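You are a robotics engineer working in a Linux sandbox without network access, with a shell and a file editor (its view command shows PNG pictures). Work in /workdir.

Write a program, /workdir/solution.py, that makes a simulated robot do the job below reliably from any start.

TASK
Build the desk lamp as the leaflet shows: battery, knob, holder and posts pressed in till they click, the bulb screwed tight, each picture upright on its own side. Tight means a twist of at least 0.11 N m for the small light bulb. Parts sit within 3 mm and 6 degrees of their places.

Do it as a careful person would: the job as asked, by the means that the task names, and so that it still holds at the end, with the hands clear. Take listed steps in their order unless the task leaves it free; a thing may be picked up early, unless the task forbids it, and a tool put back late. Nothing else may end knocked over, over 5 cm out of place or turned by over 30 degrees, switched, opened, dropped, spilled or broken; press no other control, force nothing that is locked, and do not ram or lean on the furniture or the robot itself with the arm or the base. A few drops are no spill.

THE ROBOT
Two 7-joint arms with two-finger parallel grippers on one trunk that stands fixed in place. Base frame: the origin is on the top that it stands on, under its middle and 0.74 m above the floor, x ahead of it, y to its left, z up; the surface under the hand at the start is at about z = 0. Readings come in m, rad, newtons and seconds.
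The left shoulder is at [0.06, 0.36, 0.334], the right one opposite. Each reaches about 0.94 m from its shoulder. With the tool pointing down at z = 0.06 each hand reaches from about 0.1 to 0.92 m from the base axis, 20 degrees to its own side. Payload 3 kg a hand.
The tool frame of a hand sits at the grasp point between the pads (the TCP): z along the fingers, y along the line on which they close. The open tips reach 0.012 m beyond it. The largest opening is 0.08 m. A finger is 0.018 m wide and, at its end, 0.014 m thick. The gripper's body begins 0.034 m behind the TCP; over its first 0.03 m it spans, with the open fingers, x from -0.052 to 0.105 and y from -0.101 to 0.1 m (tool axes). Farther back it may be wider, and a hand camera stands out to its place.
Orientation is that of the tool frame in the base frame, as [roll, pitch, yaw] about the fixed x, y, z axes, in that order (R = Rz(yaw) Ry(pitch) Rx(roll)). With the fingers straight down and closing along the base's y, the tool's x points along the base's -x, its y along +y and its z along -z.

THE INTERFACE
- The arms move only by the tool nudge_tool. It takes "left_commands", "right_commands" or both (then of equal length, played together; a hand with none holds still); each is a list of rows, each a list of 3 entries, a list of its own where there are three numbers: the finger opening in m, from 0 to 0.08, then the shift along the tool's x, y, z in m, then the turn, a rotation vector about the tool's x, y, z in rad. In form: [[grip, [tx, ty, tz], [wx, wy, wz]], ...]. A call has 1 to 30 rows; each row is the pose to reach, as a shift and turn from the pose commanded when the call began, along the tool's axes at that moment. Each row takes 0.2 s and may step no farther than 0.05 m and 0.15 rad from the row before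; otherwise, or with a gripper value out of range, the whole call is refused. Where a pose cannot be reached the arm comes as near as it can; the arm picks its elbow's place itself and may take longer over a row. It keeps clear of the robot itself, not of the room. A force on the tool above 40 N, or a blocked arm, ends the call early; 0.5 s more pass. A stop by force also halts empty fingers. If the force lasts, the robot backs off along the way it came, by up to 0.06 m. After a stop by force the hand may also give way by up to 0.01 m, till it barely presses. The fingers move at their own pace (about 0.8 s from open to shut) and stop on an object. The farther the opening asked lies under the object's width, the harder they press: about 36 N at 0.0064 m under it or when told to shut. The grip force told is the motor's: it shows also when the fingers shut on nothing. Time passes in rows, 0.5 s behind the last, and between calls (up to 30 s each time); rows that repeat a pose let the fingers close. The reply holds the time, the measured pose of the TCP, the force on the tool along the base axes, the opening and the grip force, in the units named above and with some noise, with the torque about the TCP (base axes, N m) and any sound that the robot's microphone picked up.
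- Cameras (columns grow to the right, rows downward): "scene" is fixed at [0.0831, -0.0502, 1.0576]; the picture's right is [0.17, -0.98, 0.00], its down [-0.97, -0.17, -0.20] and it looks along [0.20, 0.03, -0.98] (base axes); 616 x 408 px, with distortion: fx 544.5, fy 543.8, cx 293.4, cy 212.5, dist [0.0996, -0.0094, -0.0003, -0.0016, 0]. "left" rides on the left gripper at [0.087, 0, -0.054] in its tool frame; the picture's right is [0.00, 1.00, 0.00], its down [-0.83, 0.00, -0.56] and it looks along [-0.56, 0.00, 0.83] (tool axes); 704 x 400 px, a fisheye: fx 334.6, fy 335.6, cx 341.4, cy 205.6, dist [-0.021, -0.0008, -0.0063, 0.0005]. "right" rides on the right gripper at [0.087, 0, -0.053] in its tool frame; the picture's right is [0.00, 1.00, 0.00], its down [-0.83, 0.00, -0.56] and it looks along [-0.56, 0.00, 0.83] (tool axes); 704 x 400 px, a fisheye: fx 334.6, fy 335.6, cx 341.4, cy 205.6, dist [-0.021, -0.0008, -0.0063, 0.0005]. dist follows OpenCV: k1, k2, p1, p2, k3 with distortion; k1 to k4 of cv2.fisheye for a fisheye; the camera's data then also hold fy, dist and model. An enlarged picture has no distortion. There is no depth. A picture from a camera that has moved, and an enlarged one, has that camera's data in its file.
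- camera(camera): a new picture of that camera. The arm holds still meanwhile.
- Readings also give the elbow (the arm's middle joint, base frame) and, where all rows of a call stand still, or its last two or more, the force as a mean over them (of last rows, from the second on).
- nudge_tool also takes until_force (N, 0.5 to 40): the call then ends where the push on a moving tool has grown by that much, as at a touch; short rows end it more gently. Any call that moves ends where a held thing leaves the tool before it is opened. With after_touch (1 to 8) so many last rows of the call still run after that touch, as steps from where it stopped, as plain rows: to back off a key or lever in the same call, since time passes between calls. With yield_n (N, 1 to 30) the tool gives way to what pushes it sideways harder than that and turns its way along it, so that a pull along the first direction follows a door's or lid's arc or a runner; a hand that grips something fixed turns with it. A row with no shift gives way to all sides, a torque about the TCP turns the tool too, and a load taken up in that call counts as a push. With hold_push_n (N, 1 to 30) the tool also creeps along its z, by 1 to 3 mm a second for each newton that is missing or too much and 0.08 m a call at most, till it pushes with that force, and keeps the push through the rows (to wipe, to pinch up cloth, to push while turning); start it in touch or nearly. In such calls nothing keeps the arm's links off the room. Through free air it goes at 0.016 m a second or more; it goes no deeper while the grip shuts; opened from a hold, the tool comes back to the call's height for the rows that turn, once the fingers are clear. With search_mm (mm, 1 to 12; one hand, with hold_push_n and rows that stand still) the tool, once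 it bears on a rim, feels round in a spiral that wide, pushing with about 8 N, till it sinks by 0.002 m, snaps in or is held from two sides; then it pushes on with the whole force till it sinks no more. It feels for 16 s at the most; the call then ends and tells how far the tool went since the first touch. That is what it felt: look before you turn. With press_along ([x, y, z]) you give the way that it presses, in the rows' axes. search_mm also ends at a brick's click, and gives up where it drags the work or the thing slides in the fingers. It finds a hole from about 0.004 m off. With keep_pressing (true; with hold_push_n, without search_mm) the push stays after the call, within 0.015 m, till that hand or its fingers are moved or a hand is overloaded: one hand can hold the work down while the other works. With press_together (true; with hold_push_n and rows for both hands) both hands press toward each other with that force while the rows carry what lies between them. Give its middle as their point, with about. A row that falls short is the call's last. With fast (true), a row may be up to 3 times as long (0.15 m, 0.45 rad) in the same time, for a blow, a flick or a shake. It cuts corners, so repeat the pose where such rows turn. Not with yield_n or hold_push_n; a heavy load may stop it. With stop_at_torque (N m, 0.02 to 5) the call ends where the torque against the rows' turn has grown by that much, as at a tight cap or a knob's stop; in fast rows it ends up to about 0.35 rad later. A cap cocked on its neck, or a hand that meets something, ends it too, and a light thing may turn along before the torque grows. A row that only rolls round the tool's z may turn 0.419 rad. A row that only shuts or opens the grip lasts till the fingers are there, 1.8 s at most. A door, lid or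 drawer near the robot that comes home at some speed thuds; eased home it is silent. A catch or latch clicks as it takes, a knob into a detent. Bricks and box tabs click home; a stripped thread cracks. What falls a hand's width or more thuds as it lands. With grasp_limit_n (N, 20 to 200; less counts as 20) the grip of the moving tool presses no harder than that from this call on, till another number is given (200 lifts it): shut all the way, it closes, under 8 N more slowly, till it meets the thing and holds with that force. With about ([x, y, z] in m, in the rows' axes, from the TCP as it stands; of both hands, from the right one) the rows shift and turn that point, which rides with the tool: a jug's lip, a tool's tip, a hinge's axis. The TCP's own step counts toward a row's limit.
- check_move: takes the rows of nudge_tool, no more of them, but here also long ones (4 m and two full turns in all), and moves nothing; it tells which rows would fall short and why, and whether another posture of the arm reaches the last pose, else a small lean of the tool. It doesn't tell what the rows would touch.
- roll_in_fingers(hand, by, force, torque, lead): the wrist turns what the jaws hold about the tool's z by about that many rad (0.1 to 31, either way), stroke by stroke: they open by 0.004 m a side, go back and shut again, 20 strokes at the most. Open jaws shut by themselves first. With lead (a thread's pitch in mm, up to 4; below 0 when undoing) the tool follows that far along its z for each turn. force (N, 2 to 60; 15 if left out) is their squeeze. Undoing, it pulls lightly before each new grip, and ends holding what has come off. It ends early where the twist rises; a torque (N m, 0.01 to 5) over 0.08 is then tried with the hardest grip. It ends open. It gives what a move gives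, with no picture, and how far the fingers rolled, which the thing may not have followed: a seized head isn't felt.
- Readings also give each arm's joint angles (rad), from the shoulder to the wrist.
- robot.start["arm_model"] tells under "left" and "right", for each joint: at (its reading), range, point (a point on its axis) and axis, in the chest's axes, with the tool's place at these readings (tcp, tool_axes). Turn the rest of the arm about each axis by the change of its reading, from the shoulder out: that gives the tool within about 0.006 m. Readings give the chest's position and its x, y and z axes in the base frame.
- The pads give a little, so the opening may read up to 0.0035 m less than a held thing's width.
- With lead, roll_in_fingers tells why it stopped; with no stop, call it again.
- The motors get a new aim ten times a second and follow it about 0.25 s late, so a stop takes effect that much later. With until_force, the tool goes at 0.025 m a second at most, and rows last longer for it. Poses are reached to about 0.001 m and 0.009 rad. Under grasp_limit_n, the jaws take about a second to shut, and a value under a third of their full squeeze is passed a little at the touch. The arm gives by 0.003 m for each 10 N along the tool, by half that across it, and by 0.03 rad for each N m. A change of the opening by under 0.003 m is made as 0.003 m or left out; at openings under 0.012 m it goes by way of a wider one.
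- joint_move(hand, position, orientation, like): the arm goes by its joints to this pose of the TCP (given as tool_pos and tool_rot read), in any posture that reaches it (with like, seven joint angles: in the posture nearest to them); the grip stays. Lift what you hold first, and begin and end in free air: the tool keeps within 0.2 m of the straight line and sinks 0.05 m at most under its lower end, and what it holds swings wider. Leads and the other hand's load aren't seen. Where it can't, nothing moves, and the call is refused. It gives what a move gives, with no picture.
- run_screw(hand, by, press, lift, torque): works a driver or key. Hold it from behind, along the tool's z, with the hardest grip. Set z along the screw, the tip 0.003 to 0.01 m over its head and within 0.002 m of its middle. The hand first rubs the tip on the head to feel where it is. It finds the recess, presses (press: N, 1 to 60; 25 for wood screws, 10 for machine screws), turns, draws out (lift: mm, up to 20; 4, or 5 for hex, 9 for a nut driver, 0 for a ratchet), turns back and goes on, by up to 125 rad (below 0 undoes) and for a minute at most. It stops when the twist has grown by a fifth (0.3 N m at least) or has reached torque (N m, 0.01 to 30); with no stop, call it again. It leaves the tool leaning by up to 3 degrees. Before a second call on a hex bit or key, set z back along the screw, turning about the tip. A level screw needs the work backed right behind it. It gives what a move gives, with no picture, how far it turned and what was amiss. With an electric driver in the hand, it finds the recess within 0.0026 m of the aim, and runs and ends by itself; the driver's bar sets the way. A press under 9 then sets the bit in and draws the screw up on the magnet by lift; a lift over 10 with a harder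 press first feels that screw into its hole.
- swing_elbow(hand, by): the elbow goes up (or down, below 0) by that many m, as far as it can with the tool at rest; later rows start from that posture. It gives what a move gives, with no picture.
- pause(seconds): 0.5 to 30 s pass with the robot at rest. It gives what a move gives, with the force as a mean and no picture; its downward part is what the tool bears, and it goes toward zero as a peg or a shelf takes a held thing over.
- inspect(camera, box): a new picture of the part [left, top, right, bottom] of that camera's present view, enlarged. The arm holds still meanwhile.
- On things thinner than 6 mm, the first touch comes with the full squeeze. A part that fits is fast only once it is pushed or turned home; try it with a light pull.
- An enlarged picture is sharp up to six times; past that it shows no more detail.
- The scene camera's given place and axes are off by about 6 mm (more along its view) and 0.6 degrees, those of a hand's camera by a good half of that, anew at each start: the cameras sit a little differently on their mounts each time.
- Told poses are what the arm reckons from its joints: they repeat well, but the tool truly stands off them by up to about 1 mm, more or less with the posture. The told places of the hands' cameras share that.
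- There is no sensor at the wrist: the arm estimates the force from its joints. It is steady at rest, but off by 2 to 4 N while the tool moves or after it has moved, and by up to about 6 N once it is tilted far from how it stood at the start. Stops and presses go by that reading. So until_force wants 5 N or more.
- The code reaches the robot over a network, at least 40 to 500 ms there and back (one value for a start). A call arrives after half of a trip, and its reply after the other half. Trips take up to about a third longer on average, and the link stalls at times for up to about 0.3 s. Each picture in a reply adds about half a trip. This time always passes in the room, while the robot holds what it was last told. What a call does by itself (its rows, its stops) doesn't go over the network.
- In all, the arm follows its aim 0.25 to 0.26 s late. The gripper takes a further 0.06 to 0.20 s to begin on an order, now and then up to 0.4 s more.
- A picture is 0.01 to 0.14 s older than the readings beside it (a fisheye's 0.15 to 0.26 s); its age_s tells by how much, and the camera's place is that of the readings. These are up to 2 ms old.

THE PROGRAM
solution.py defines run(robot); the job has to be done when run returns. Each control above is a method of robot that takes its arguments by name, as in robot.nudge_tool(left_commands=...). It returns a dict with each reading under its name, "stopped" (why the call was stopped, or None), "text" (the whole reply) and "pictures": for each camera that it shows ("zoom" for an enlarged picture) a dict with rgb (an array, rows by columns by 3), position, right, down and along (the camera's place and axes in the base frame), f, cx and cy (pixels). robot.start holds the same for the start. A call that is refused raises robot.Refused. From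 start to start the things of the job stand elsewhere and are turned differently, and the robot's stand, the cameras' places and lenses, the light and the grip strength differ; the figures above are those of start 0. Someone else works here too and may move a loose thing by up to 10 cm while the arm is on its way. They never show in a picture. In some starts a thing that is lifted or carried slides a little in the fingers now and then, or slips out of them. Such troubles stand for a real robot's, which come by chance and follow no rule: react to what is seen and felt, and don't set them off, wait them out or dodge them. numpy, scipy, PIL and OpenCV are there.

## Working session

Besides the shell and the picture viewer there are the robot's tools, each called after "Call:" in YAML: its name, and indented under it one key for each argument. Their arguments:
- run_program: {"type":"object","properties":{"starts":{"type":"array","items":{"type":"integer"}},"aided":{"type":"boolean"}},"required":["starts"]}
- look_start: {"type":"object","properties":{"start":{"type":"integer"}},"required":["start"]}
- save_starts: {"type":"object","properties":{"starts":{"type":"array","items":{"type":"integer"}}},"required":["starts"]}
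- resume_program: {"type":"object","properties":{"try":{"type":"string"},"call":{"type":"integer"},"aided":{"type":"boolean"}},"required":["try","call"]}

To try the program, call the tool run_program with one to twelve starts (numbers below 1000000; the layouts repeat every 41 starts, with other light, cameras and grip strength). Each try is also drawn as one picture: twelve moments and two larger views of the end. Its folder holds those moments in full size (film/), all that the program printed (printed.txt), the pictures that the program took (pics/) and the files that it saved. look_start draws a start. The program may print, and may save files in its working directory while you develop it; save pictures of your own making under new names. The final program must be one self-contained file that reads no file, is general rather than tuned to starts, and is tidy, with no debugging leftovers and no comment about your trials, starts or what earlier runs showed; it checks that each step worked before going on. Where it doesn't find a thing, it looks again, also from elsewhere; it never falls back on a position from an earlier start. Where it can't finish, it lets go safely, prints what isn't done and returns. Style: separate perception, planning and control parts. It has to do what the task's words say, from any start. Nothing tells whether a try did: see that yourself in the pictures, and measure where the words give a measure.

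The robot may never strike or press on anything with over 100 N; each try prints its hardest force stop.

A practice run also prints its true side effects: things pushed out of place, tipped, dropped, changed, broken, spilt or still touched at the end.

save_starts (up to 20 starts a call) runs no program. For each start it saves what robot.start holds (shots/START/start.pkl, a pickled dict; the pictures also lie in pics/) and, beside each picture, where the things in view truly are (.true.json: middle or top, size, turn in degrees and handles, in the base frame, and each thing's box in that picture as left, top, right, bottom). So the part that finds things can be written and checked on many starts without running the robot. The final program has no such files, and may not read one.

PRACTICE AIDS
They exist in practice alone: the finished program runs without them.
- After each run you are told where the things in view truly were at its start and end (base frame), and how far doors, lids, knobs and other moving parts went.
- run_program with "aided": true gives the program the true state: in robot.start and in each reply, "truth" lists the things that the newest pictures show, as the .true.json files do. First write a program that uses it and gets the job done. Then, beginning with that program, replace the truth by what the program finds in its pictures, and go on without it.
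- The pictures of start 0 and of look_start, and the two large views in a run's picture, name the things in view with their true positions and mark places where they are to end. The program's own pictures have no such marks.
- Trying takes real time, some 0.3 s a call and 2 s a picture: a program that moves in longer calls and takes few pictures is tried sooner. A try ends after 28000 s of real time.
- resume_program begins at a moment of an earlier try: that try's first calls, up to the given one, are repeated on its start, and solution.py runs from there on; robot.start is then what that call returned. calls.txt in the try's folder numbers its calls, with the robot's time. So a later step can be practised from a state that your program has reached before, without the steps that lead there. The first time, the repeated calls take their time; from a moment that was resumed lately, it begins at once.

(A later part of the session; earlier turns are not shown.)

```bash
cd /workdir/dev; ls; wc -l p[0-9]_*.py; cat p0_geo.py
```

```text
bak1
bak2
bak3
bak4
bak5
bak6
bak7
body.py
build.sh
cmp.py
dv.py
dw.py
ed.py
exlib.py
kin.py
layouts.json
leaf.py
log.sh
mont.py
old
p0_geo.py
p1_shapes.py
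p2_kit.py
p3_vision.py
p4_find.py
p5_plan.py
p6_moves.py
p7_control.py
p8_scout.py
p9_build.py
refit.py
rel.py
resume.sh
t1.py
t_glimpse.py
t_lost.py
t_panel.py
t_plan.py
t_room.py
t_sim.py
t_slide.py
t_study.py
t_why.py
t_wide.py
tr.py
tv.py
x_across.py
x_batt.py
x_collect.py
x_debug.py
x_drop.py
x_drop2.py
x_flag.py
x_probe.py
    72 p0_geo.py
   146 p1_shapes.py
    99 p2_kit.py
   322 p3_vision.py
   339 p4_find.py
   369 p5_plan.py
   507 p6_moves.py
   304 p7_control.py
   247 p8_scout.py
   498 p9_build.py
  2903 total
import itertools
import math
from contextlib import contextmanager, suppress
from dataclasses import dataclass, field, replace
from functools import cached_property

import cv2
import numpy as np
from numpy.linalg import inv
from scipy.optimize import least_squares, linear_sum_assignment, linprog
from scipy.spatial import ConvexHull
from scipy.spatial.transform import Rotation

MM = 1e-3
HANDS = ("left", "right")
OTHER = {"left": "right", "right": "left"}


# ======================================================================================
# Geometry: poses are 4 x 4 matrices, lengths are metres, angles are radians
# ======================================================================================

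def shift(x=0.0, y=0.0, z=0.0):
    pose = np.eye(4)
    pose[:3, 3] = x, y, z
    return pose


def turn(x=0.0, y=0.0, z=0.0):
    """The pose of a rotation vector."""
    pose = np.eye(4)
    pose[:3, :3] = cv2.Rodrigues(np.array([x, y, z], float))[0]
    return pose


def flat_pose(x, y, yaw, z=0.0):
    return shift(x, y, z) @ turn(z=yaw)


def step_pose(step):
    """The pose of a six-vector: a shift, then a rotation vector."""
    return shift(*step[:3]) @ turn(*step[3:])


def step_of(pose):
    return np.r_[pose[:3, 3], Rotation.from_matrix(pose[:3, :3]).as_rotvec()]


def apply(pose, points):
    return np.asarray(points, float) @ pose[:3, :3].T + pose[:3, 3]


def unit(v):
    return v / np.maximum(np.linalg.norm(v, axis=-1, keepdims=True), 1e-12)


def gap(a, b):
    """Distance and angle between two poses."""
    step = step_of(inv(a) @ b)
    return float(np.linalg.norm(step[:3])), float(np.linalg.norm(step[3:]))


def yaw_of(pose):
    return math.atan2(pose[1, 0], pose[0, 0])


def lean_of(pose):
    """Angle between a pose's z axis and the vertical."""
    return math.acos(np.clip(pose[2, 2], -1, 1))


FINGERS_DOWN = turn(y=math.pi)
```

```bash
cd /workdir/dev; cat p7_control.py
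```

```text
# ======================================================================================
# Control: moving the arms and taking pictures
# ======================================================================================

class Setback(Exception):
    """A step didn't work; it may be tried again. `weight` is how much patience it takes."""
    weight = 1


class Lost(Setback):
    """The named thing isn't where it was believed to be."""

    def __init__(self, name, how="isn't where it was"):
        super().__init__(f"the {name} {how}")
        self.name = name


class DeadEnd(Setback):
    """A search from all sides, or for any way on, has come to nothing."""
    weight = 4


class OutOfReach(Setback):
    """An arm couldn't follow its rows."""


class Link:
    """The connection to the robot, with its latest readings and the number of clicks heard so far."""

    def __init__(self, robot):
        self.robot, self.reading = robot, robot.start
        self.at_rest, self.clicks = True, 0

    def act(self, control, **arguments):
        try:
            reply = getattr(self.robot, control)(**arguments)
        except self.robot.Refused as refusal:
            raise Setback(f"{control} was refused: {refusal}") from refusal
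        self.reading = {**self.reading, **reply}
        self.at_rest = control in ("pause", "inspect")
        self.clicks += any(sound in str(reply.get("heard")) for sound in ("snap", "click"))
        return reply

    def rest(self):
        if not self.at_rest:
            self.act("pause", seconds=0.5)


class Arm:
    """One arm. `aim` is the tool pose from which the robot counts its rows.

    `part` is what it holds, and `load` that part's shape and pose in the tool frame."""

    WIDE, EMPTY, NO_LIMIT, CREEP = 0.08, 1.0 * MM, 200, 0.1 * MM

    def __init__(self, link, hand, chain):
        self.link, self.hand, self.chain = link, hand, chain
        self.aim, self.grip = self.pose, self.WIDE
        self.part, self.load, self.held_width = None, None, 0.0

    def read(self, name):
        return self.link.reading[f"{self.hand}_{name}"]

    @property
    def pose(self):
        pose = shift(*self.read("tool_pos"))
        pose[:3, :3] = Rotation.from_euler("xyz", self.read("tool_rot")).as_matrix()
        return pose

    @property
    def joints(self):
        return np.array(self.read("joint angles"))

    @property
    def width(self):
        return self.read("grip_width")

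    @property
    def held(self):
        """The load in the room's frame."""
        return Thing(self.load.shape, self.pose @ self.load.pose)

    @property
    def grasp(self):
        return Grasp(inv(self.load.pose), self.width)

    @property
    def bulk(self):
        balls = hand_spheres(self.width)
        return balls if self.load is None else np.vstack([balls, thing_spheres(self.load)])

    @property
    def fingers(self):
        return [Thing(FINGER, self.pose @ turn(z=side) @ shift(y=self.width / 2)) for side in (0, math.pi)]

    def hold(self, part, pose):
        self.part, self.load, self.held_width = part, Thing(part.shape, pose), self.width

    def forget_load(self):
        self.part = self.load = None

    def check_load(self):
        """Makes sure that what was held is still between the fingers."""
        if self.part and self.width < max(self.held_width - 0.003, self.EMPTY):
            self.link.act("pause", seconds=1.0)
            self.held_width, name = self.width, self.part.name
            if self.width < self.EMPTY:
                self.forget_load()
                raise Lost(name, "slipped out of the fingers")

    def _moved(self, reply, goal, options=()):
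        fell_short = "out of reach" in reply["text"]
        self.aim = self.pose if reply["stopped"] or fell_short or "hold_push_n" in options else goal
        self.check_load()
        if fell_short:
            raise OutOfReach(f"the {self.hand} arm fell short")
        if reply["stopped"] and not options:
            raise Setback(reply["stopped"])

    def play(self, poses, **options):
        """Runs the tool through the poses, one row each; tells whether it stopped short, as one of the options asks."""
        for first in range(0, len(poses), 30):
            batch = poses[first:first + 30]
            steps = [step_of(inv(self.aim) @ pose) for pose in batch]
            rows = [[self.grip, step[:3].tolist(), step[3:].tolist()] for step in steps]
            reply = self.link.act("nudge_tool", **{f"{self.hand}_commands": rows}, **options)
            self._moved(reply, batch[-1], options)
            if reply["stopped"]:
                return True
        return False

    def glide(self, goal, step=0.025, **options):
        """Takes the tool straight to a pose, by `step` a row."""
        move = step_of(inv(self.aim) @ goal)
        count = max(1, math.ceil(np.linalg.norm(move[:3]) / step), math.ceil(np.linalg.norm(move[3:]) / 0.1))
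        return self.play([self.aim @ step_pose(move * k / count) for k in range(1, count + 1)], **options)

    def rise(self, height, step=0.025):
        self.glide(shift(z=height) @ self.aim, step)

    def steer(self, goal, step=0.025, **options):
        """Glides from where the tool is measured to be, which takes out what it lags behind its aim."""
        self.link.rest()
        self.aim = self.pose
        return self.glide(goal, step, **options)

    def home_in(self, goal, tip):
        """Comes down onto a pose from just over it, again and again, till a point that rides with the tool stands true."""
        self.steer(shift(z=0.006) @ goal)
        for _ in range(4):
            self.play([shift(z=height) @ goal for height in (0.006, 0.006, 0.006, 0.003, 0.0)])
            self.link.rest()
            miss = (apply(self.pose, tip) - apply(goal, tip)) * (1, 1, 0)
            if np.linalg.norm(miss) < 0.35 * MM:
                return
            self.aim = shift(*0.7 * miss) @ self.aim

    def press(self, travel, force):
        """Pushes down till it meets a force, aiming a little toward the shoulder, from which a loaded arm creeps away."""
        inward = unit((self.chain.shoulder - self.aim[:3, 3]) * (1, 1, 0))
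        self.glide(shift(*self.CREEP * force * inward - (0, 0, travel)) @ self.aim, 0.0015, until_force=force)

    def relax(self):
        """Takes off whatever push the tool is left with."""
        self.link.rest()
        self.glide(self.pose)

        self.grip = float(np.clip(opening, 0, self.WIDE))
        self.play([self.aim])

    def shut(self):
        """Shuts the fingers on something; once more if they wedge, so that the robot stops them and gives way."""
        for _ in range(2):
            with suppress(Setback):
                self.set_grip(0.0)
                break
        self.link.rest()

    def let_go(self, opening, away):
        self.forget_load()
        self.set_grip(opening)
        self.glide(away)

    def roll(self, angle, twist, lead):
        """Turns what stands between the open fingers along a thread; returns how far, and whether the twist rose."""
        reply = self.link.act("roll_in_fingers", hand=self.hand, by=angle, torque=twist, lead=lead / MM)
        self.aim, self.grip = self.pose, self.width
        if reply["stopped"] and "twist" not in reply["stopped"]:
            raise Setback(reply["stopped"])
        return reply["fingers rolled"], bool(reply["stopped"])

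    def wring(self, angle, squeeze, push):
        """Turns what stands between the open fingers while bearing down on it; returns the twist that was left."""
        opening, self.grip = self.grip, 0.0
        self.play([self.aim], grasp_limit_n=squeeze)
        self.play([self.aim @ turn(z=angle * share) for share in (0, 0, 0, 0, 0, 0.25, 0.5, 0.75, 1)], hold_push_n=push)
        loaded, self.grip = self.read("torque")[2], opening
        self.play([self.aim], grasp_limit_n=self.NO_LIMIT)
        return loaded - self.read("torque")[2]

    def swing(self, stops):
        """Goes by the joints through the postures, in legs short enough to stay on the planned way."""
        for stop in stops:
            start = self.joints
            legs = math.ceil(joint_span(start, stop) / 0.85)
            for q in np.linspace(start, stop, legs + 1)[1:]:
                goal = self.chain.tool_at(q)[0]
                try:
                    reply = self.link.act("joint_move", hand=self.hand, position=goal[:3, 3].tolist(), like=q.tolist(),
                                          orientation=Rotation.from_matrix(goal[:3, :3]).as_euler("xyz").tolist())
                except Setback as refusal:
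                    self.glide(shift(z=0.03) @ self.aim @ shift(z=-0.02), until_force=10.0)
                    raise OutOfReach(str(refusal)) from refusal
                self._moved(reply, goal)


class Eye:
    """A hand's camera. `mount` is its pose in the tool frame, put right by calibration."""

    def __init__(self, link, arm):
        self.link, self.arm = link, arm
        self.lens = link.robot.start["pictures"][arm.hand]
        told = shift(*self.lens["position"])
        told[:3, :3] = Rotation.from_matrix(np.c_[self.lens["right"], self.lens["down"], self.lens["along"]]).as_matrix()
        self.mount, self.balance = inv(arm.pose) @ told, None

    def box_round(self, points, margin):
        """The part of the fisheye picture that shows the points (camera frame), with a margin in px."""
        lens, across = self.lens, np.linalg.norm(points[:, :2], axis=1, keepdims=True)
        angle = np.arctan2(across, points[:, 2:])
        bent = angle * (1 + sum(k * angle ** (2 * n + 2) for n, k in enumerate(lens["dist"])))
        pixels = points[:, :2] / np.maximum(across, 1e-9) * bent * (lens["f"], lens["fy"]) + (lens["cx"], lens["cy"])
        size = np.array(lens["rgb"].shape[1::-1])
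        low = np.clip(pixels.min(0) - margin, size * (0.15, 0), size * (0.85, 1) - 60)
        high = np.clip(pixels.max(0) + margin, low + 60, size * (0.85, 1))
        return [int(v) for v in (*low, *high)]

    def snap(self, points, other):
        """A view of the given points of the room, or a wide one; the other arm's hand may be in the way."""
        self.link.rest()
        pose = self.arm.pose @ self.mount
        seen = box(1.4, 1.4, (1, 1)) if points is None else apply(inv(pose), points)
        picture = self.link.act("inspect", camera=self.arm.hand, box=self.box_round(seen, 12))["pictures"]["zoom"]
        view = View(picture, pose, self.balance, [*self.arm.fingers, *other.fingers, Thing(PALM, other.pose)])
        self.balance = view.balance
        return view


class Crew:
    """Both arms with their cameras, and what they know of the room."""

    BUMP = 10.0

    def __init__(self, robot):
        self.link = Link(robot)
        chains = {hand: Chain(robot.start, hand) for hand in HANDS}
        self.arms = {hand: Arm(self.link, hand, chains[hand]) for hand in HANDS}
        self.eyes = {hand: Eye(self.link, self.arms[hand]) for hand in HANDS}
        self.world = World([chain.shoulder for chain in chains.values()])
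        self.planner = Planner(self.world, chains)
        self.tactics = Tactics(self.planner)

    def body(self, hand):
        return self.planner.body(hand, self.arms[hand].joints, self.arms[hand].bulk)[0]

    def travel(self, hand, posture, alone=True):
        """Takes an arm to a posture along a free route; with `alone`, the other arm is parked first."""
        arm, other = self.arms[hand], self.arms[OTHER[hand]]
        if alone:
            self.park(other.hand)
        if np.abs(arm.joints - posture).max() < 0.04:
            return
        route = self.planner.route(hand, arm.joints, posture, arm.bulk, self.body(other.hand))
        if route is None:
            raise Setback(f"the {hand} arm finds no free way")
        if route.rise:
            arm.rise(route.rise, 0.03)
        arm.swing(route.stops)
        if route.fall and arm.glide(shift(z=-route.fall) @ arm.aim, until_force=self.BUMP):
            arm.rise(0.04)
            raise Setback(f"the {hand} hand met something on its way down")

    def return_to(self, hand, tool, posture):
        """Takes the tool to a pose in free air: straight if it is near, else by way of a posture near that pose."""
        distance, angle = gap(self.arms[hand].pose, tool)
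        if distance > 0.06 or angle > 0.1:
            self.travel(hand, posture)
        self.arms[hand].steer(tool)

    def park(self, hand):
        self.travel(hand, self.planner.homes[hand], alone=False)

    def look(self, hand, points=None):
        view = self.eyes[hand].snap(points, self.arms[OTHER[hand]])
        for arm in self.arms.values():
            arm.check_load()
        return view

    def vantages(self, hand, cameras, alone=True):
        other = None if alone else self.body(OTHER[hand])
        return self.tactics.vantages(hand, cameras, self.eyes[hand].mount, self.arms[hand].bulk, other)
```

```bash
cd /workdir/dev; cat p9_build.py | head -c 29000
```

```text
# ======================================================================================
# Control: building the lamp
# ======================================================================================

TOUCH = 8.0


class Fitting:
    """One attempt to make a held part fast in its seat."""

    PRESS, TIGHT, LEAD, THREAD = 32.0, 0.11, 2.8 * MM, 5 * math.pi
    HOME, MOUTHS = 2.0 * MM, {"click": 1.3 * MM, "screw": 4 * MM, "slide": 5 * MM, "loose": 5 * MM}
    PECKS = 0.8 * MM * np.array([(0, 0), (0, 1), (0, -1), (1, 0), (-1, 0), (0, 2), (0, -2), (0, 0)])

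    def __init__(self, crew, scout, part, reach):
        self.crew, self.scout, self.part, self.reach = crew, scout, part, reach
        self.world, self.arm = crew.world, crew.arms[reach.hand]
        self.seat = inv(self.world.things["base"].pose) @ reach.pose
        self.aside = (0.0, 0.0)
        self.clicks_before, self.turned, self.fast, self.tool = crew.link.clicks, 0.0, False, reach.tool

    @property
    def place(self):
        return self.world.things["base"].pose @ self.seat

    @property
    def proud(self):
        return (inv(self.place) @ self.arm.held.pose)[2, 3]

    @property
    def on_rim(self):
        return self.proud > self.part.entry - self.MOUTHS[self.part.fit] and not self.clicked

    @property
    def clicked(self):
        return self.crew.link.clicks > self.clicks_before

    def over(self, height):
        """The tool pose that holds the part at a height over its seat, or a little aside of it."""
        x, y = self.aside
        return shift(z=height) @ self.place @ shift(x + self.part.draw / 3, y) @ inv(self.arm.load.pose)

    def gauge_panel(self):
        """Measures a panel where its lower end, which is hard to tell from the base's wood, shows against the table.

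        Seen edge on, it shows that it has slid, but not how far: that takes a look from the side."""
        near = max(np.array([(35.5, 0, 3), (-35.5, 0, 3)]) * MM, key=lambda end: apply(self.arm.load.pose, end)[0])
        self.arm.glide(self.crew.tactics.backdrop(self.reach, apply(self.arm.load.pose, near)))
        before = self.arm.load.middle
        self.scout.gauge(self.arm.hand)
        if np.linalg.norm(self.arm.load.middle - before) > 0.003:
            self.scout.gauge_across(self.arm.hand)
        self.arm.glide(self.reach.before, 0.015)

    def line_up(self):
        """Brings the part to just over its seat; False if a close look shows that the reach has to be planned anew."""
        arm, part = self.arm, self.part
        self.crew.travel(arm.hand, self.reach.posture)
        if part.fit == "slide":
            self.gauge_panel()
        for height in (0.016, 0.008):
            self.scout.locate(arm.hand, "base")
            if part.fit != "slide":
                self.scout.gauge(arm.hand)
            distance, angle = gap(self.over(self.reach.short), self.reach.tool)
            if distance > 0.008 or angle > 0.1:
                return False
            if arm.steer(self.over(part.entry + height), until_force=TOUCH):
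                arm.rise(0.02)
                raise Setback(f"the {part.name} met something over its seat")
        return True

    def lower(self):
        """Lowers the part till it bears: slowly through the mouth and over the last stretch."""
        entry, end = self.part.entry, self.reach.short - 0.002
        heights = [*np.arange(entry + 0.001, entry - 0.004, -0.0012), *np.arange(entry - 0.005, 0.012, -0.008),
                   *np.arange(min(entry - 0.005, 0.01), end, -0.002), end]
        for _ in range(3):
            rest = [self.over(height) for height in heights if height < self.proud or height == end]
            if not self.arm.play(rest, until_force=TOUCH) or self.part.fit != "slide" or self.on_rim or self.proud < self.HOME:
                return

    def hook_in(self):
        """Dips one long edge of the battery into its narrow clip, brings it up against that side and rights it there."""
        def tilted(side, across, height, lean):
            edge = shift(y=side * BATTERY.high[1])
            return (self.place @ shift(self.part.draw / 3, side * across * MM, self.part.entry + height * MM)
                    @ edge @ turn(x=-side * lean) @ inv(edge) @ inv(self.arm.load.pose))

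        steps = [(-2, 6, 0.1), (-2, 5, 0.2), *[(-2, height, 0.2) for height in (3, 1, -0.5, -2, -2)],
                 *[(across, -2, 0.2) for across in (-1, 0, 1, 1.5, 1.5)], *[(1.5, -2, lean) for lean in (0.15, 0.1, 0.05, 0)]]
        paths = {side: np.array([tilted(side, *step) for step in steps]) for side in (1, -1)}
        rooms = {side: self.crew.planner.hand_room(path, hand_spheres(self.arm.width)).min() for side, path in paths.items()}
        side = max(rooms, key=rooms.get)
        if rooms[side] > 0:
            self.arm.play(paths[side], until_force=2 * TOUCH)
            self.world.move("base", shift(*side * 1.0 * MM * self.place[:3, 1]) @ self.world.things["base"].pose)
            self.arm.steer(self.over(self.proud))
            self.lower()

    def find_mouth(self):
        """Lowers the part; as long as it lands on the rim, lifts it and tries a little aside."""
        for x, y in self.PECKS:
            if not self.on_rim:
                return
            self.aside = (2 * x if self.part.fit == "slide" else x, y)
            self.arm.home_in(self.over(self.part.entry + 0.002), self.arm.load.pose[:3, 3])
            self.lower()

    def draw_back(self, distance):
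        if distance:
            self.arm.glide(shift(*-distance * self.place[:3, 0]) @ self.arm.aim, 0.001)

    def insert(self, second_way):
        """Lowers the part and presses what has to click; the second way is to rub round on the rim for the way in."""
        arm, fit, short = self.arm, self.part.fit, self.reach.short
        if self.part.shape is BATTERY and not second_way:
            self.hook_in()
        self.find_mouth()
        if second_way and fit in ("click", "loose") and self.on_rim:
            arm.play([arm.aim] * 5, hold_push_n=12.0, search_mm=2.5, press_along=(-arm.pose[2, :3]).tolist())
        if fit == "click" and not self.clicked:
            arm.relax()
            self.draw_back(self.part.draw)
            arm.press(self.proud - short + 0.012, self.PRESS * (0.6 if short else 1))
        arm.relax()
        if fit in ("click", "loose") and not self.clicked:
            self.scout.gauge(arm.hand)
        if self.on_rim or self.proud > 0.05:
            arm.rise(self.part.entry + 0.012 - self.proud)
            raise Setback(f"the {self.part.name} didn't go in")

    def release(self):
        self.tool, self.fast = self.arm.aim, self.part.fit in ("slide", "loose") or self.part.fit == "click" and self.clicked
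        self.world.put(self.part.name, Thing(self.part.shape, self.place), "base")
        self.arm.let_go(self.reach.grasp.opening, shift(z=0.06) @ self.tool)

    def over_globe(self, height=0.0):
        """The tool pose, upright and turned as the hand is now, from which the bulb is screwed."""
        return shift(*apply(self.place, (0, 0, 0.048 + height)) - self.arm.pose[:3, 3]) @ upright(self.arm.pose)

    def come_to_globe(self, height=0.0):
        if self.arm.steer(self.over_globe(height), until_force=2 * TOUCH):
            self.arm.rise(0.05)
            raise Setback("the fingers don't get round the bulb")

    def straddle_globe(self):
        """Brings the open fingers round the globe and back to where a stroke begins; returns that stroke's length."""
        first, length, blocked = self.crew.tactics.stroke(self.arm.hand, self.arm.joints, self.over_globe(), self.arm.grip)
        self.come_to_globe(0.08 * blocked)
        with suppress(OutOfReach):
            self.arm.glide(self.over_globe(0.08 * blocked) @ turn(z=first))
        self.come_to_globe()
        return length

    def screw(self):
        """Runs the bulb down its thread, then tightens it under a push that keeps the light base from turning along."""
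        arm, stopped, firm = self.arm, False, 0
        arm.grip = 0.05
        arm.steer(self.over_globe(0.04))
        while not stopped and (free_run := self.THREAD - 1.2 - self.turned) > 0.1:
            rolled, stopped = arm.roll(min(self.straddle_globe(), free_run), self.TIGHT, self.LEAD)
            self.turned += rolled
        for _ in range(14):
            angle = min(self.straddle_globe(), 0.37)
            firm = firm + 1 if arm.wring(angle, squeeze=28.0, push=13.0) > 2 * self.TIGHT else 0
            self.turned += angle
            self.fast = firm >= (1 if self.turned > self.THREAD + 0.2 else 4)
            if self.fast:
                break
        arm.rise(0.06)

    def press_home(self):
        """Presses a part that is all but in its seat down: a thin one with one fingertip, a wide one flat under both."""
        arm, thin = self.arm, self.part.shape.high[2] > 0.1
        tool = upright(self.tool) if lean_of(self.tool @ FINGERS_DOWN) < 0.1 else self.tool
        tip = np.array([np.clip(-0.3 * tool[2, 0], -0.009, 0.009), 0.005 * thin, 0.012])
        on_top = shift(*apply(self.place, (self.part.draw, 0, self.part.shape.high[2])) - apply(tool, tip)) @ tool
        arm.steer(shift(z=0.04) @ on_top)
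        arm.set_grip(0.0)
        arm.steer(shift(z=-0.002) @ on_top, until_force=TOUCH)
        self.draw_back(2 * self.part.draw)
        arm.press(0.016, self.PRESS if self.part.fit == "click" else 12.0)
        arm.rise(0.05)
        arm.set_grip(0.04)
        self.fast = self.clicked

    def make_sure(self):
        """Screws or presses the part home unless it is fast, and looks at it in its seat; tells whether it is home."""
        arm, part = self.arm, self.part
        for _ in range(3):
            if not self.fast:
                self.crew.return_to(arm.hand, shift(z=0.06) @ self.tool, self.reach.posture)
                self.scout.locate(arm.hand, "base")
                self.screw() if part.fit == "screw" else self.press_home()
            self.scout.locate(arm.hand, "base")
            proud = self.scout.confirm(arm.hand, part.name)
            down = proud < self.HOME or self.turned > 0.9 * self.THREAD
            if {"click": self.clicked, "screw": self.fast and down}.get(part.fit, down):
                return True
            self.fast = False
        self.world.put(part.name, Thing(part.shape, shift(z=proud) @ self.place))
        return False


class Builder:
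    """Brings part after part from where it lies to its seat."""

    PATIENCE, STEPS_A_PART, FUMBLES = 16, 60, 4

    def __init__(self, robot):
        self.crew = Crew(robot)
        self.scout = Scout(self.crew)
        self.world, self.tactics, self.arms = self.crew.world, self.crew.tactics, self.crew.arms
        self.to_do, self.source, self.berths, self.fitting = list(STEPS), None, {}, None
        self.fumbles = self.snatches = 0

    @property
    def holder(self):
        """The arm that holds a part, or None."""
        return next((arm for arm in self.arms.values() if arm.part), None)

    def close_on(self, arm, part, grasp, pose):
        """Goes straight in to the grasp, shuts the fingers and makes sure that the part is between them.

        For the thin edges of a panel that lies flat, the fingertips go on down till they touch."""
        tool = pose @ grasp.pose
        arm.grip = grasp.opening
        if arm.steer(tool @ shift(z=-0.035), until_force=TOUCH) or arm.steer(tool, 0.003, until_force=TOUCH):
            if gap(arm.pose, tool)[0] > (0.008 if grasp.rough else 0.0025):
                arm.glide(arm.aim @ shift(z=-0.04))
                raise Lost(part.name, "or something else was in the fingers' way")
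            arm.steer(arm.pose @ shift(z=-0.3 * MM))
        elif part.fit == "slide" and grasp.width > 0.06:
            arm.glide(shift(z=-0.005) @ tool, 0.001, until_force=TOUCH)
            arm.relax()
        arm.shut()
        if not max(0.0 if grasp.rough else grasp.width - 0.0036, arm.EMPTY) < arm.width < grasp.width + 0.002:
            arm.let_go(grasp.opening, tool @ shift(z=-0.06))
            raise Lost(part.name, "didn't come to lie between the fingers")
        in_hand = inv(arm.pose) @ pose
        in_hand[1, 3] -= apply(in_hand, grasp.pose[:3, 3])[1]
        arm.hold(part, in_hand)

    def pick(self, part, reach):
        """Picks the part up, unless a close look shows that the reach has to be planned anew."""
        arm = self.arms[reach.hand]
        self.crew.travel(reach.hand, reach.posture)
        arm.set_grip(reach.grasp.gape)
        self.scout.locate(reach.hand, part.name)
        pose = self.world.things[part.name].pose
        distance, angle = gap(pose @ reach.grasp.pose, reach.tool)
        if distance < 0.005 and angle < 0.1 and self.tactics.feasible([replace(reach, pose=pose)], [part.name]):
            self.close_on(arm, part, reach.grasp, pose)
            self.source, self.fumbles = (pose, self.world.carriers[part.name]), 0
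            self.world.take(part.name)
            arm.rise(0.045, 0.012)
            if self.fitting and self.fitting.part is part and gap(pose, self.fitting.place)[0] < part.entry:
                self.check_parted(arm, pose)

    def check_parted(self, arm, pose):
        """Makes sure that the base has stayed down as a part was lifted out of it; if not, sets both down again."""
        try:
            self.scout.locate(arm.hand, "base")
        except Lost:
            if arm.part:
                arm.glide(pose @ inv(arm.load.pose), 0.005, until_force=2 * TOUCH)
                self.world.put(arm.part.name, Thing(arm.part.shape, self.fitting.place), "base")
                arm.let_go(arm.grasp.opening, shift(z=0.06) @ arm.aim)
            raise

    def snatch(self, part, reach):
        """Picks the part up by a rough grasp, after which it has to be laid down and looked at anew."""
        arm, self.snatches = self.arms[reach.hand], self.snatches + 1
        self.crew.travel(reach.hand, reach.posture)
        arm.set_grip(reach.grasp.opening)
        self.close_on(arm, part, reach.grasp, reach.pose)
        self.source, self.fumbles = None, self.FUMBLES
        self.world.take(part.name)
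        arm.glide(shift(z=0.01) @ arm.aim, 0.005)
        arm.glide(arm.aim @ shift(z=-0.04), 0.012)

    def drag(self, part, reach, pull):
        """Draws a part along the table under the shut fingertips; after that it has to be looked at anew."""
        arm, self.snatches = self.arms[reach.hand], 0
        self.crew.travel(reach.hand, reach.posture)
        arm.set_grip(0.0)
        arm.steer(shift(z=0.008) @ reach.tool, until_force=TOUCH)
        if arm.steer(shift(z=-0.008) @ reach.tool, 0.002, until_force=TOUCH):
            arm.glide(shift(*pull) @ arm.aim, 0.0035, hold_push_n=TOUCH, press_along=(-arm.pose[2, :3]).tolist())
        arm.rise(0.06)
        arm.set_grip(arm.WIDE)
        self.world.astray.add(part.name)

    def put_down(self, part, reach):
        arm = self.arms[reach.hand]
        self.crew.travel(reach.hand, reach.posture)
        self.scout.gauge(reach.hand)
        if gap(reach.pose @ inv(arm.load.pose), reach.pose @ reach.grasp.pose)[0] > 0.004:
            return
        arm.steer(shift(z=reach.short - 0.5 * MM) @ reach.pose @ inv(arm.load.pose), until_force=6.0)
        put_back = self.source and reach.pose is self.source[0]
        self.world.put(part.name, Thing(part.shape, reach.pose), self.source[1] if put_back else None)
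        arm.let_go(reach.grasp.opening, arm.aim @ shift(z=-0.06))
        arm.set_grip(reach.grasp.gape)
        if self.fumbles >= self.FUMBLES:
            self.world.astray.add(part.name)
        else:
            self.scout.locate(reach.hand, part.name)
        self.fumbles = 0

    def hand_over(self, part, give, take):
        giver, taker = self.arms[give.hand], self.arms[take.hand]
        self.crew.travel(give.hand, give.posture)
        giver.steer(give.tool)
        self.crew.travel(take.hand, take.posture, alone=False)
        taker.set_grip(take.grasp.gape)
        self.scout.gauge(give.hand)
        view = self.crew.look(take.hand, grown(giver.held, 0.008))
        pose, match = in_fingers(view, giver.held, giver.pose, IN_OTHER_HAND)
        pose = pose if match > 0.3 else giver.held.pose
        distance, angle = gap(pose @ take.grasp.pose, take.tool)
        giver.load.pose = inv(giver.pose) @ pose
        if distance < 0.008 and angle < 0.12 and self.tactics.clearance(giver.grasp, take.grasp) > 2 * MM:
            self.close_on(taker, part, take.grasp, pose)
            giver.let_go(give.grasp.opening, giver.aim @ shift(z=-0.06))

    def seat(self, part, reach):
        """Lines the part up over its seat, lowers it in and lets go."""
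        fitting = Fitting(self.crew, self.scout, part, reach)
        self.fitting, self.berths["base"] = fitting, fitting.seat
        if fitting.line_up():
            fitting.insert(second_way=self.fumbles % 2 == 1)
            fitting.release()

    def slide(self, move):
        """Pushes or tows a thing along the table, unless a close look shows that it stands elsewhere."""
        name, reach, way = move.name, move.reach, unit(move.by)
        arm, slack = self.arms[reach.hand], 0.0 if move.towed else self.tactics.PUSH_GAP
        self.crew.travel(reach.hand, reach.posture)
        arm.set_grip(arm.WIDE)
        self.scout.locate(reach.hand, name)
        thing = self.world.things[name]
        tool = thing.pose @ reach.grasp.pose
        if gap(tool, reach.tool)[0] > 0.005:
            return
        if name != "base":
            self.tactics.origins.setdefault(name, thing.middle)
        arm.set_grip(reach.grasp.opening)
        if arm.steer(shift(z=0.03) @ tool, until_force=TOUCH) or arm.steer(tool, 0.005, until_force=TOUCH):
            arm.rise(0.06)
            raise Setback(f"the fingers don't get down to the {name}")
        if move.towed:
            arm.shut()
        blocked = arm.glide(shift(*move.by + slack * way) @ arm.aim, 0.004, until_force=20.0)
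        distance = max((arm.pose - tool)[:3, 3] @ way - slack, 0.0)
        self.world.move(name, shift(*distance * way) @ thing.pose)
        arm.let_go(reach.grasp.opening, shift(*-0.7 * slack * way) @ arm.aim)
        arm.rise(0.06)
        arm.set_grip(arm.WIDE)
        self.world.astray.add(name)
        if blocked:
            raise Setback(f"the {name} doesn't slide freely")

    def way_down(self, arm, finals):
        """A reach that lays the arm's load down: where it can be taken further, or back, or at least on a free place."""
        load = arm.part, arm.hand, arm.grasp
        return (self.tactics.resting_place(*load, finals) or self.source and cheapest(self.tactics.laying(*load, [self.source[0]]))
                or self.tactics.last_resort(*load))

    def way_out(self, part):
        """A step that gets a loose part out of an awkward place: a snatch, or a drag where snatches don't do it."""
        snatch = self.tactics.snatch(part)
        if (not snatch or self.snatches > 1) and (drag := self.tactics.dragging(part)):
            return self.drag, part, *drag
        return snatch and (self.snatch, part, snatch)

    def way_to_get(self, part, finals):
        """The next step toward holding a part: a proper pick, or else something that makes one possible."""
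        pick = self.tactics.pick(part, self.world.things[part.name].pose, finals).reach
        loose = any(finals.values()) and not self.world.carriers[part.name]
        if loose and (not pick or self.fumbles >= self.FUMBLES) and (way := self.way_out(part)):
            return way
        if pick:
            return self.pick, part, pick
        return (move := self.tactics.making_room(part)) and (self.slide, move)

    def way_on(self, part, arm, finals):
        """The next step with a held part; after too many setbacks with one grasp, it is laid down for a new one."""
        if self.fumbles < self.FUMBLES:
            if ways := self.tactics.seatings(part, arm.hand, [arm.grasp]):
                return self.seat, part, min(ways, key=lambda way: way.cost + 0.7 * joint_span(arm.joints, way.posture))
            if meeting := self.tactics.meeting(part, arm.hand, arm.grasp, finals):
                return self.hand_over, part, *meeting
        return (reach := self.way_down(arm, finals)) and (self.put_down, part, reach)

    def advance(self, part):
        """Takes the part one step toward its seat, and notes the reaches of a step that fails."""
        finals = self.tactics.final_grasps(part)
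        if not (plan := self.way_on(part, self.holder, finals) if self.holder else self.way_to_get(part, finals)):
            raise DeadEnd(f"there is no way on with the {part.name}")
        step, *arguments = plan
        try:
            step(*arguments)
        except Setback as setback:
            failures = self.tactics.barred if isinstance(setback, OutOfReach) else self.tactics.tried
            failures += [each.reach if isinstance(each, Move) else each for each in arguments if isinstance(each, (Move, Reach))]
            raise

    def is_seated(self, part):
        return self.world.carriers.get(part.name) == "base"

    def fit(self, part):
        """Works at one part till it is seated; looks over the table again when things go astray or setbacks pile up."""
        self.tactics.tried, self.tactics.barred, self.berths, self.fumbles, self.snatches = [], [], {}, 0, 0
        if carrier := self.world.carriers[part.name]:
            self.berths[carrier] = inv(self.world.things[carrier].pose) @ self.world.things[part.name].pose
        setbacks, doubtful = 0, False
        for _ in range(self.STEPS_A_PART):
            try:
                if self.world.astray or doubtful:
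                    doubtful = False
                    self.scout.recover(part, self.berths)
                if not self.is_seated(part):
                    self.advance(part)
                elif self.fitting.make_sure():
                    return
                else:
                    raise Setback(f"the {part.name} stands proud")
            except Setback as setback:
                print(f"Setback: {setback}")
                setbacks += setback.weight
                self.fumbles += 1
                doubtful = setbacks % 4 == 3 or isinstance(setback, DeadEnd)
                if isinstance(setback, Lost) and not (self.holder and setback.name == part.name):
                    self.world.astray.add(setback.name)
                if setbacks >= self.PATIENCE:
                    break
        raise Setback(f"the {part.name} couldn't be fitted")

    def arrange(self, next_move):
        """Makes the moves that `next_move` asks for, looking over the table after each."""
        for _ in range(5):
            try:
                if self.world.astray:
                    self.scout.resurvey()
                if not (move := next_move()):
                    return
                self.tactics.tried.append(move.reach)
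                self.slide(move)
            except Setback as setback:
                print(f"Setback: {setback}")
                if isinstance(setback, Lost):
                    self.world.astray.add(setback.name)

    def build(self):
        for attempts_left in (2, 1, 0):
            try:
                self.scout.survey()
                break
            except Setback as setback:
                print(f"Setback: {setback}")
                if not attempts_left:
                    raise
        self.arrange(self.tactics.better_site)
        while self.to_do:
            self.fit(self.to_do[0])
            self.to_do.pop(0)

    def withdraw(self):
        """Lays down whatever is still held, puts back what was moved aside, and takes both hands clear."""
        for _ in range(3):
            with suppress(Setback):
                if (arm := self.holder) and (reach := self.way_down(arm, self.tactics.final_grasps(arm.part))):
                    self.put_down(arm.part, reach)
        if arm := self.holder:
            with suppress(Setback):
                arm.glide(shift(z=-arm.pose[2, 3]) @ arm.aim, until_force=6.0)
            with suppress(Setback):
                arm.let_go(arm.WIDE, shift(z=0.06) @ arm.aim)
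        self.arrange(self.tactics.way_back)
        for name in self.tactics.out_of_place():
            print(f"The {name} couldn't be put back.")
        for hand in 2 * HANDS:
            with suppress(Setback):
                self.crew.park(hand)


def run(robot):
    builder = Builder(robot)
    try:
        builder.build()
        print("The lamp is built.")
    except Exception as trouble:
        print(f"Stopped: {trouble}. Not fitted: {', '.join(part.name for part in builder.to_do)}.")
    builder.withdraw()
```

```bash
cd /workdir/dev; cat p9_build.py | tail -c +29001; cat x_debug.py; cat resume.sh; cat build.sh
```

```text
# ---- development hooks (not part of the final program) ----
import pickle, time, sys, traceback, os
np.set_printoptions(precision=2, suppress=True, linewidth=170)
_D = dict(calls=0, fits=0, crew=None, t0=time.time())
_logf = open('log.txt', 'w', buffering=1); _print0 = print
def print(*a, **k):
    _print0(*a, **k, file=_logf)
    if str(a[0]).startswith(('Stopped', 'The lamp')): _print0(*a)
def _who(n=2):
    f = sys._getframe(n); names = []
    while f and len(names) < 6:
        if f.f_code.co_name not in ('act', 'play', 'glide', 'steer', 'swing', '_act', 'rise', '_moved', 'rest', 'set_grip', '<genexpr>', '<module>', 'run', '_run', 'wrapper'): names.append(f.f_code.co_name)
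        f = f.f_back
    return names[0] if names else ''
_act0 = Link.act
def _act(self, control, **a):
    _D['calls'] += 1
    r = _act0(self, control, **a)
    if r.get('truth'):
        with open('truth.pkl', 'ab') as f: pickle.dump((_D['calls'], r['truth']), f)
    if control == 'inspect':
        if r.get('heard'): print('     heard at inspect', r['heard'])
        return r
    hand = a.get('hand') or ('left' if 'left_commands' in a else 'right' if 'right_commands' in a else _D.get('hand', 'left'))
    _D['hand'] = hand
    extra = {k: v[:60] if isinstance(v, str) else v for k, v in r.items() if k not in _D.setdefault('keys', set(self.robot.start)) and k not in ('truth',) and 'mean force' not in k and 'joints allow' not in k and not k.startswith('stop')}
    opts = {k: v for k, v in a.items() if k not in ('left_commands', 'right_commands', 'position', 'orientation', 'like', 'hand', 'seconds')}
    rows = a.get(hand + '_commands')
    print('%4d %6.1f %-9s %-5s %-10s' % (_D['calls'], r['clock'], _who(), hand, control[:10]), np.array(r[hand + '_tool_pos']) * 1e3, 'F', np.array(r[hand + '_force']).round(1),
          'Mz %.2f w %.1f g %.0f' % (r[hand + '_torque'][2], r[hand + '_grip_width'] * 1e3, r[hand + '_grasp_force']),
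          ('rows %d %s' % (len(rows), np.r_[rows[-1][1], rows[-1][2]] * 1e3)) if rows else '', opts or '', extra or '', (r['stopped'] or '').replace('the force on the tool changed by as much as was asked', 'force').split('; the commanded')[0])
    with open('texts.txt', 'a') as f: f.write('--- %d %s\n%s\n' % (_D['calls'], control, r['text']))
    return r
Link.act = _act
_snap0 = Eye.snap
def _snap(self, *a, **k):
    v = _snap0(self, *a, **k); v.call = _D['calls']; v.hand = self.arm.hand; v.tool = self.arm.pose
    return v
Eye.snap = _snap
def _name(shape):
    for k, v in list(globals().items()) + list(PANELS.items()):
        if v is shape: return k
    return shape.pieces and [(type(p).__name__, p.points, p.colour, p.traced) for p in shape.pieces]
_refine0 = refine
def refine(views, thing, frame, spread, reach, blockers=()):
    pose, match = _refine0(views, thing, frame, spread, reach, blockers)
    who = sys._getframe(1).f_code.co_name
    who = sys._getframe(2).f_code.co_name if who == 'settle' else who
    if who not in ('respin', 'spot', 'find_leaflet', 'in_fingers', 'in_seat', 'study'): _record(who, views, thing, frame, spread, reach, blockers, pose, match)
    return pose, match
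_inf0 = in_fingers
def in_fingers(view, held, tool, spread=IN_HAND):
    pose, match = _inf0(view, held, tool, spread); _record('gauge' if spread is IN_HAND else 'taker', [view], held, tool, spread, .002, [], pose, match); return pose, match
_ins0 = in_seat
def in_seat(view, thing, blockers, spread=SEATED):
    pose, match = _ins0(view, thing, blockers, spread); _record('confirm' if spread is SEATED else 'berth', [view], thing, thing.pose, spread, .003, blockers, pose, match); return pose, match
_study0 = study
def study(views, lead, known):
    t0 = time.process_time(); find = _study0(views, lead, known); print('     study score %.2f at' % find.score, find.thing.middle * 1e3, 'z axis', find.thing.pose[:3, 2], '%.0fs' % (time.process_time() - t0))
    for v in views: _record('study', [v], lead, lead.pose, TUMBLED, .005, known, find.thing.pose, match_of(v, lead.shape, find.thing.pose, known))
    return find
_leads0 = leads
def leads(views, shape, known):
    t0 = time.process_time(); out = _leads0(views, shape, known); print('     leads', [(t.middle[:2] * 1e3).round().tolist() for t in out[:6]], '%.0fs' % (time.process_time() - t0)); return out
def _record(who, views, thing, frame, spread, reach, blockers, pose, match):
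        _D['fits'] += 1; v = views[-1]
        d = step_of(inv(frame) @ pose @ inv(thing.pose) @ frame)
        print('     fit %d (call %d) %s %s match %.2f moved' % (_D['fits'], v.call, who, str(_name(thing.shape))[:8], match), d * 1e3)
        with open('fits.pkl', 'ab') as f:
            pickle.dump(dict(n=_D['fits'], call=v.call, who=who, shape=_name(thing.shape), prior=thing.pose, pose=pose, frame=frame, spread=spread, reach=reach, match=match,
                             blockers=[(_name(b.shape), b.pose) for b in blockers], hands=[(_name(b.shape), b.pose) for b in v.hands], cam=v.pose, f=v.f, c=v.centre, tool=v.tool,
                             balance=v.balance, jpg=cv2.imencode('.jpg', v.rgb, [cv2.IMWRITE_JPEG_QUALITY, 97])[1]), f)
_wide0 = Scout.wide_views
def _wide(self, survey):
    vs = _wide0(self, survey)
    for v in vs:
        with open('wide.pkl', 'ab') as f:
            pickle.dump(dict(call=v.call, hands=[(_name(b.shape), b.pose) for b in v.hands], cam=v.pose, f=v.f, c=v.centre, balance=v.balance, jpg=cv2.imencode('.jpg', v.rgb, [cv2.IMWRITE_JPEG_QUALITY, 97])[1]), f)
    return vs
Scout.wide_views = _wide
_run0 = run
def run(robot):
    try: _run0(robot)
    except Exception:
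        print('Error', traceback.format_exc()); _print0(traceback.format_exc()[-600:])
    print('===== end after call', _D['calls'], 'cpu %.0f real %.0f' % (time.process_time(), time.time() - _D['t0']))
_fit0 = Builder.fit
def _fit(self, part):
    _D['crew'] = self.crew
    c = self.crew
    print('=====', part.name, 'after call', _D['calls'], 'cpu %.0f real %.0f' % (time.process_time(), time.time() - _D['t0']))
    state = dict(things={n: (_name(t.shape), t.pose) for n, t in c.world.things.items()}, carriers=dict(c.world.carriers), wall=c.world.right_wall, calls=_D['calls'],
                 eyes={h: (e.mount, e.balance, {k: v for k, v in e.lens.items()}) for h, e in c.eyes.items()}, start={k: v for k, v in c.link.robot.start.items() if k != 'pictures'} if 'start' not in _D else _D['start'],
                 grips={h: a.grip for h, a in c.arms.items()}, part=part.name)
    pickle.dump(state, open('state_%s.pkl' % part.name.replace(' ', ''), 'wb'))
    return _fit0(self, part)
Builder.fit = _fit
def _shape(n): return PANELS[n] if n in PANELS else globals()[n]
def restore(robot, path):
    st = pickle.load(open(path, 'rb')); _D['start'] = st['start']; _D['calls'] = st['calls']
    now = dict(robot.start)
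    robot.start.setdefault('arm_model', st['start']['arm_model'])
    robot.start['pictures'] = {h: st['eyes'][h][2] for h in HANDS}
    for k, v in st['start'].items(): robot.start.setdefault(k, v)
    b = Builder(robot); c = b.crew
    c.link.act('pause', seconds=.5)
    for h in HANDS:
        c.eyes[h].mount, c.eyes[h].balance, _ = st['eyes'][h]; c.arms[h].grip = st['grips'][h]; c.arms[h].aim = c.arms[h].pose
    for n, (s, p) in st['things'].items(): c.world.put(n, Thing(_shape(s), p), st['carriers'][n])
    c.world.right_wall = st['wall']
    return b, [p.name for p in STEPS].index(st['part'])

#!/bin/bash
# usage: resume.sh run part [last-part] [extra files]   -> builds a solution that goes on from the saved state
cd /workdir/dev; run=$1; part=$2; last=$3; shift 3
cat > /tmp/x_resume.py <<EOF
def run(robot):
    builder, k = restore(robot, '/workdir/runs/$run/state_$part.pkl')
    for part in STEPS[k:]:
        builder.fit(part)
        if part.name.replace(' ', '') == '$last': break
    pickle.dump(0, open('end.pkl', 'wb'))
    try: Builder.fit(builder, STEPS[STEPS.index(part) + 1]) if False else None
    except Exception: pass
    for hand in HANDS: builder.crew.park(hand)
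EOF
./build.sh x_debug.py /tmp/x_resume.py "$@"
python3 -c "
import pickle; print('resume at call', pickle.load(open('/workdir/runs/$run/state_$part.pkl','rb'))['calls'])"
#!/bin/bash
# usage: build.sh extra-files...
cd /workdir/dev; cat p[0-9]_*.py "$@" > ../solution.py; python3 -m py_compile ../solution.py
```

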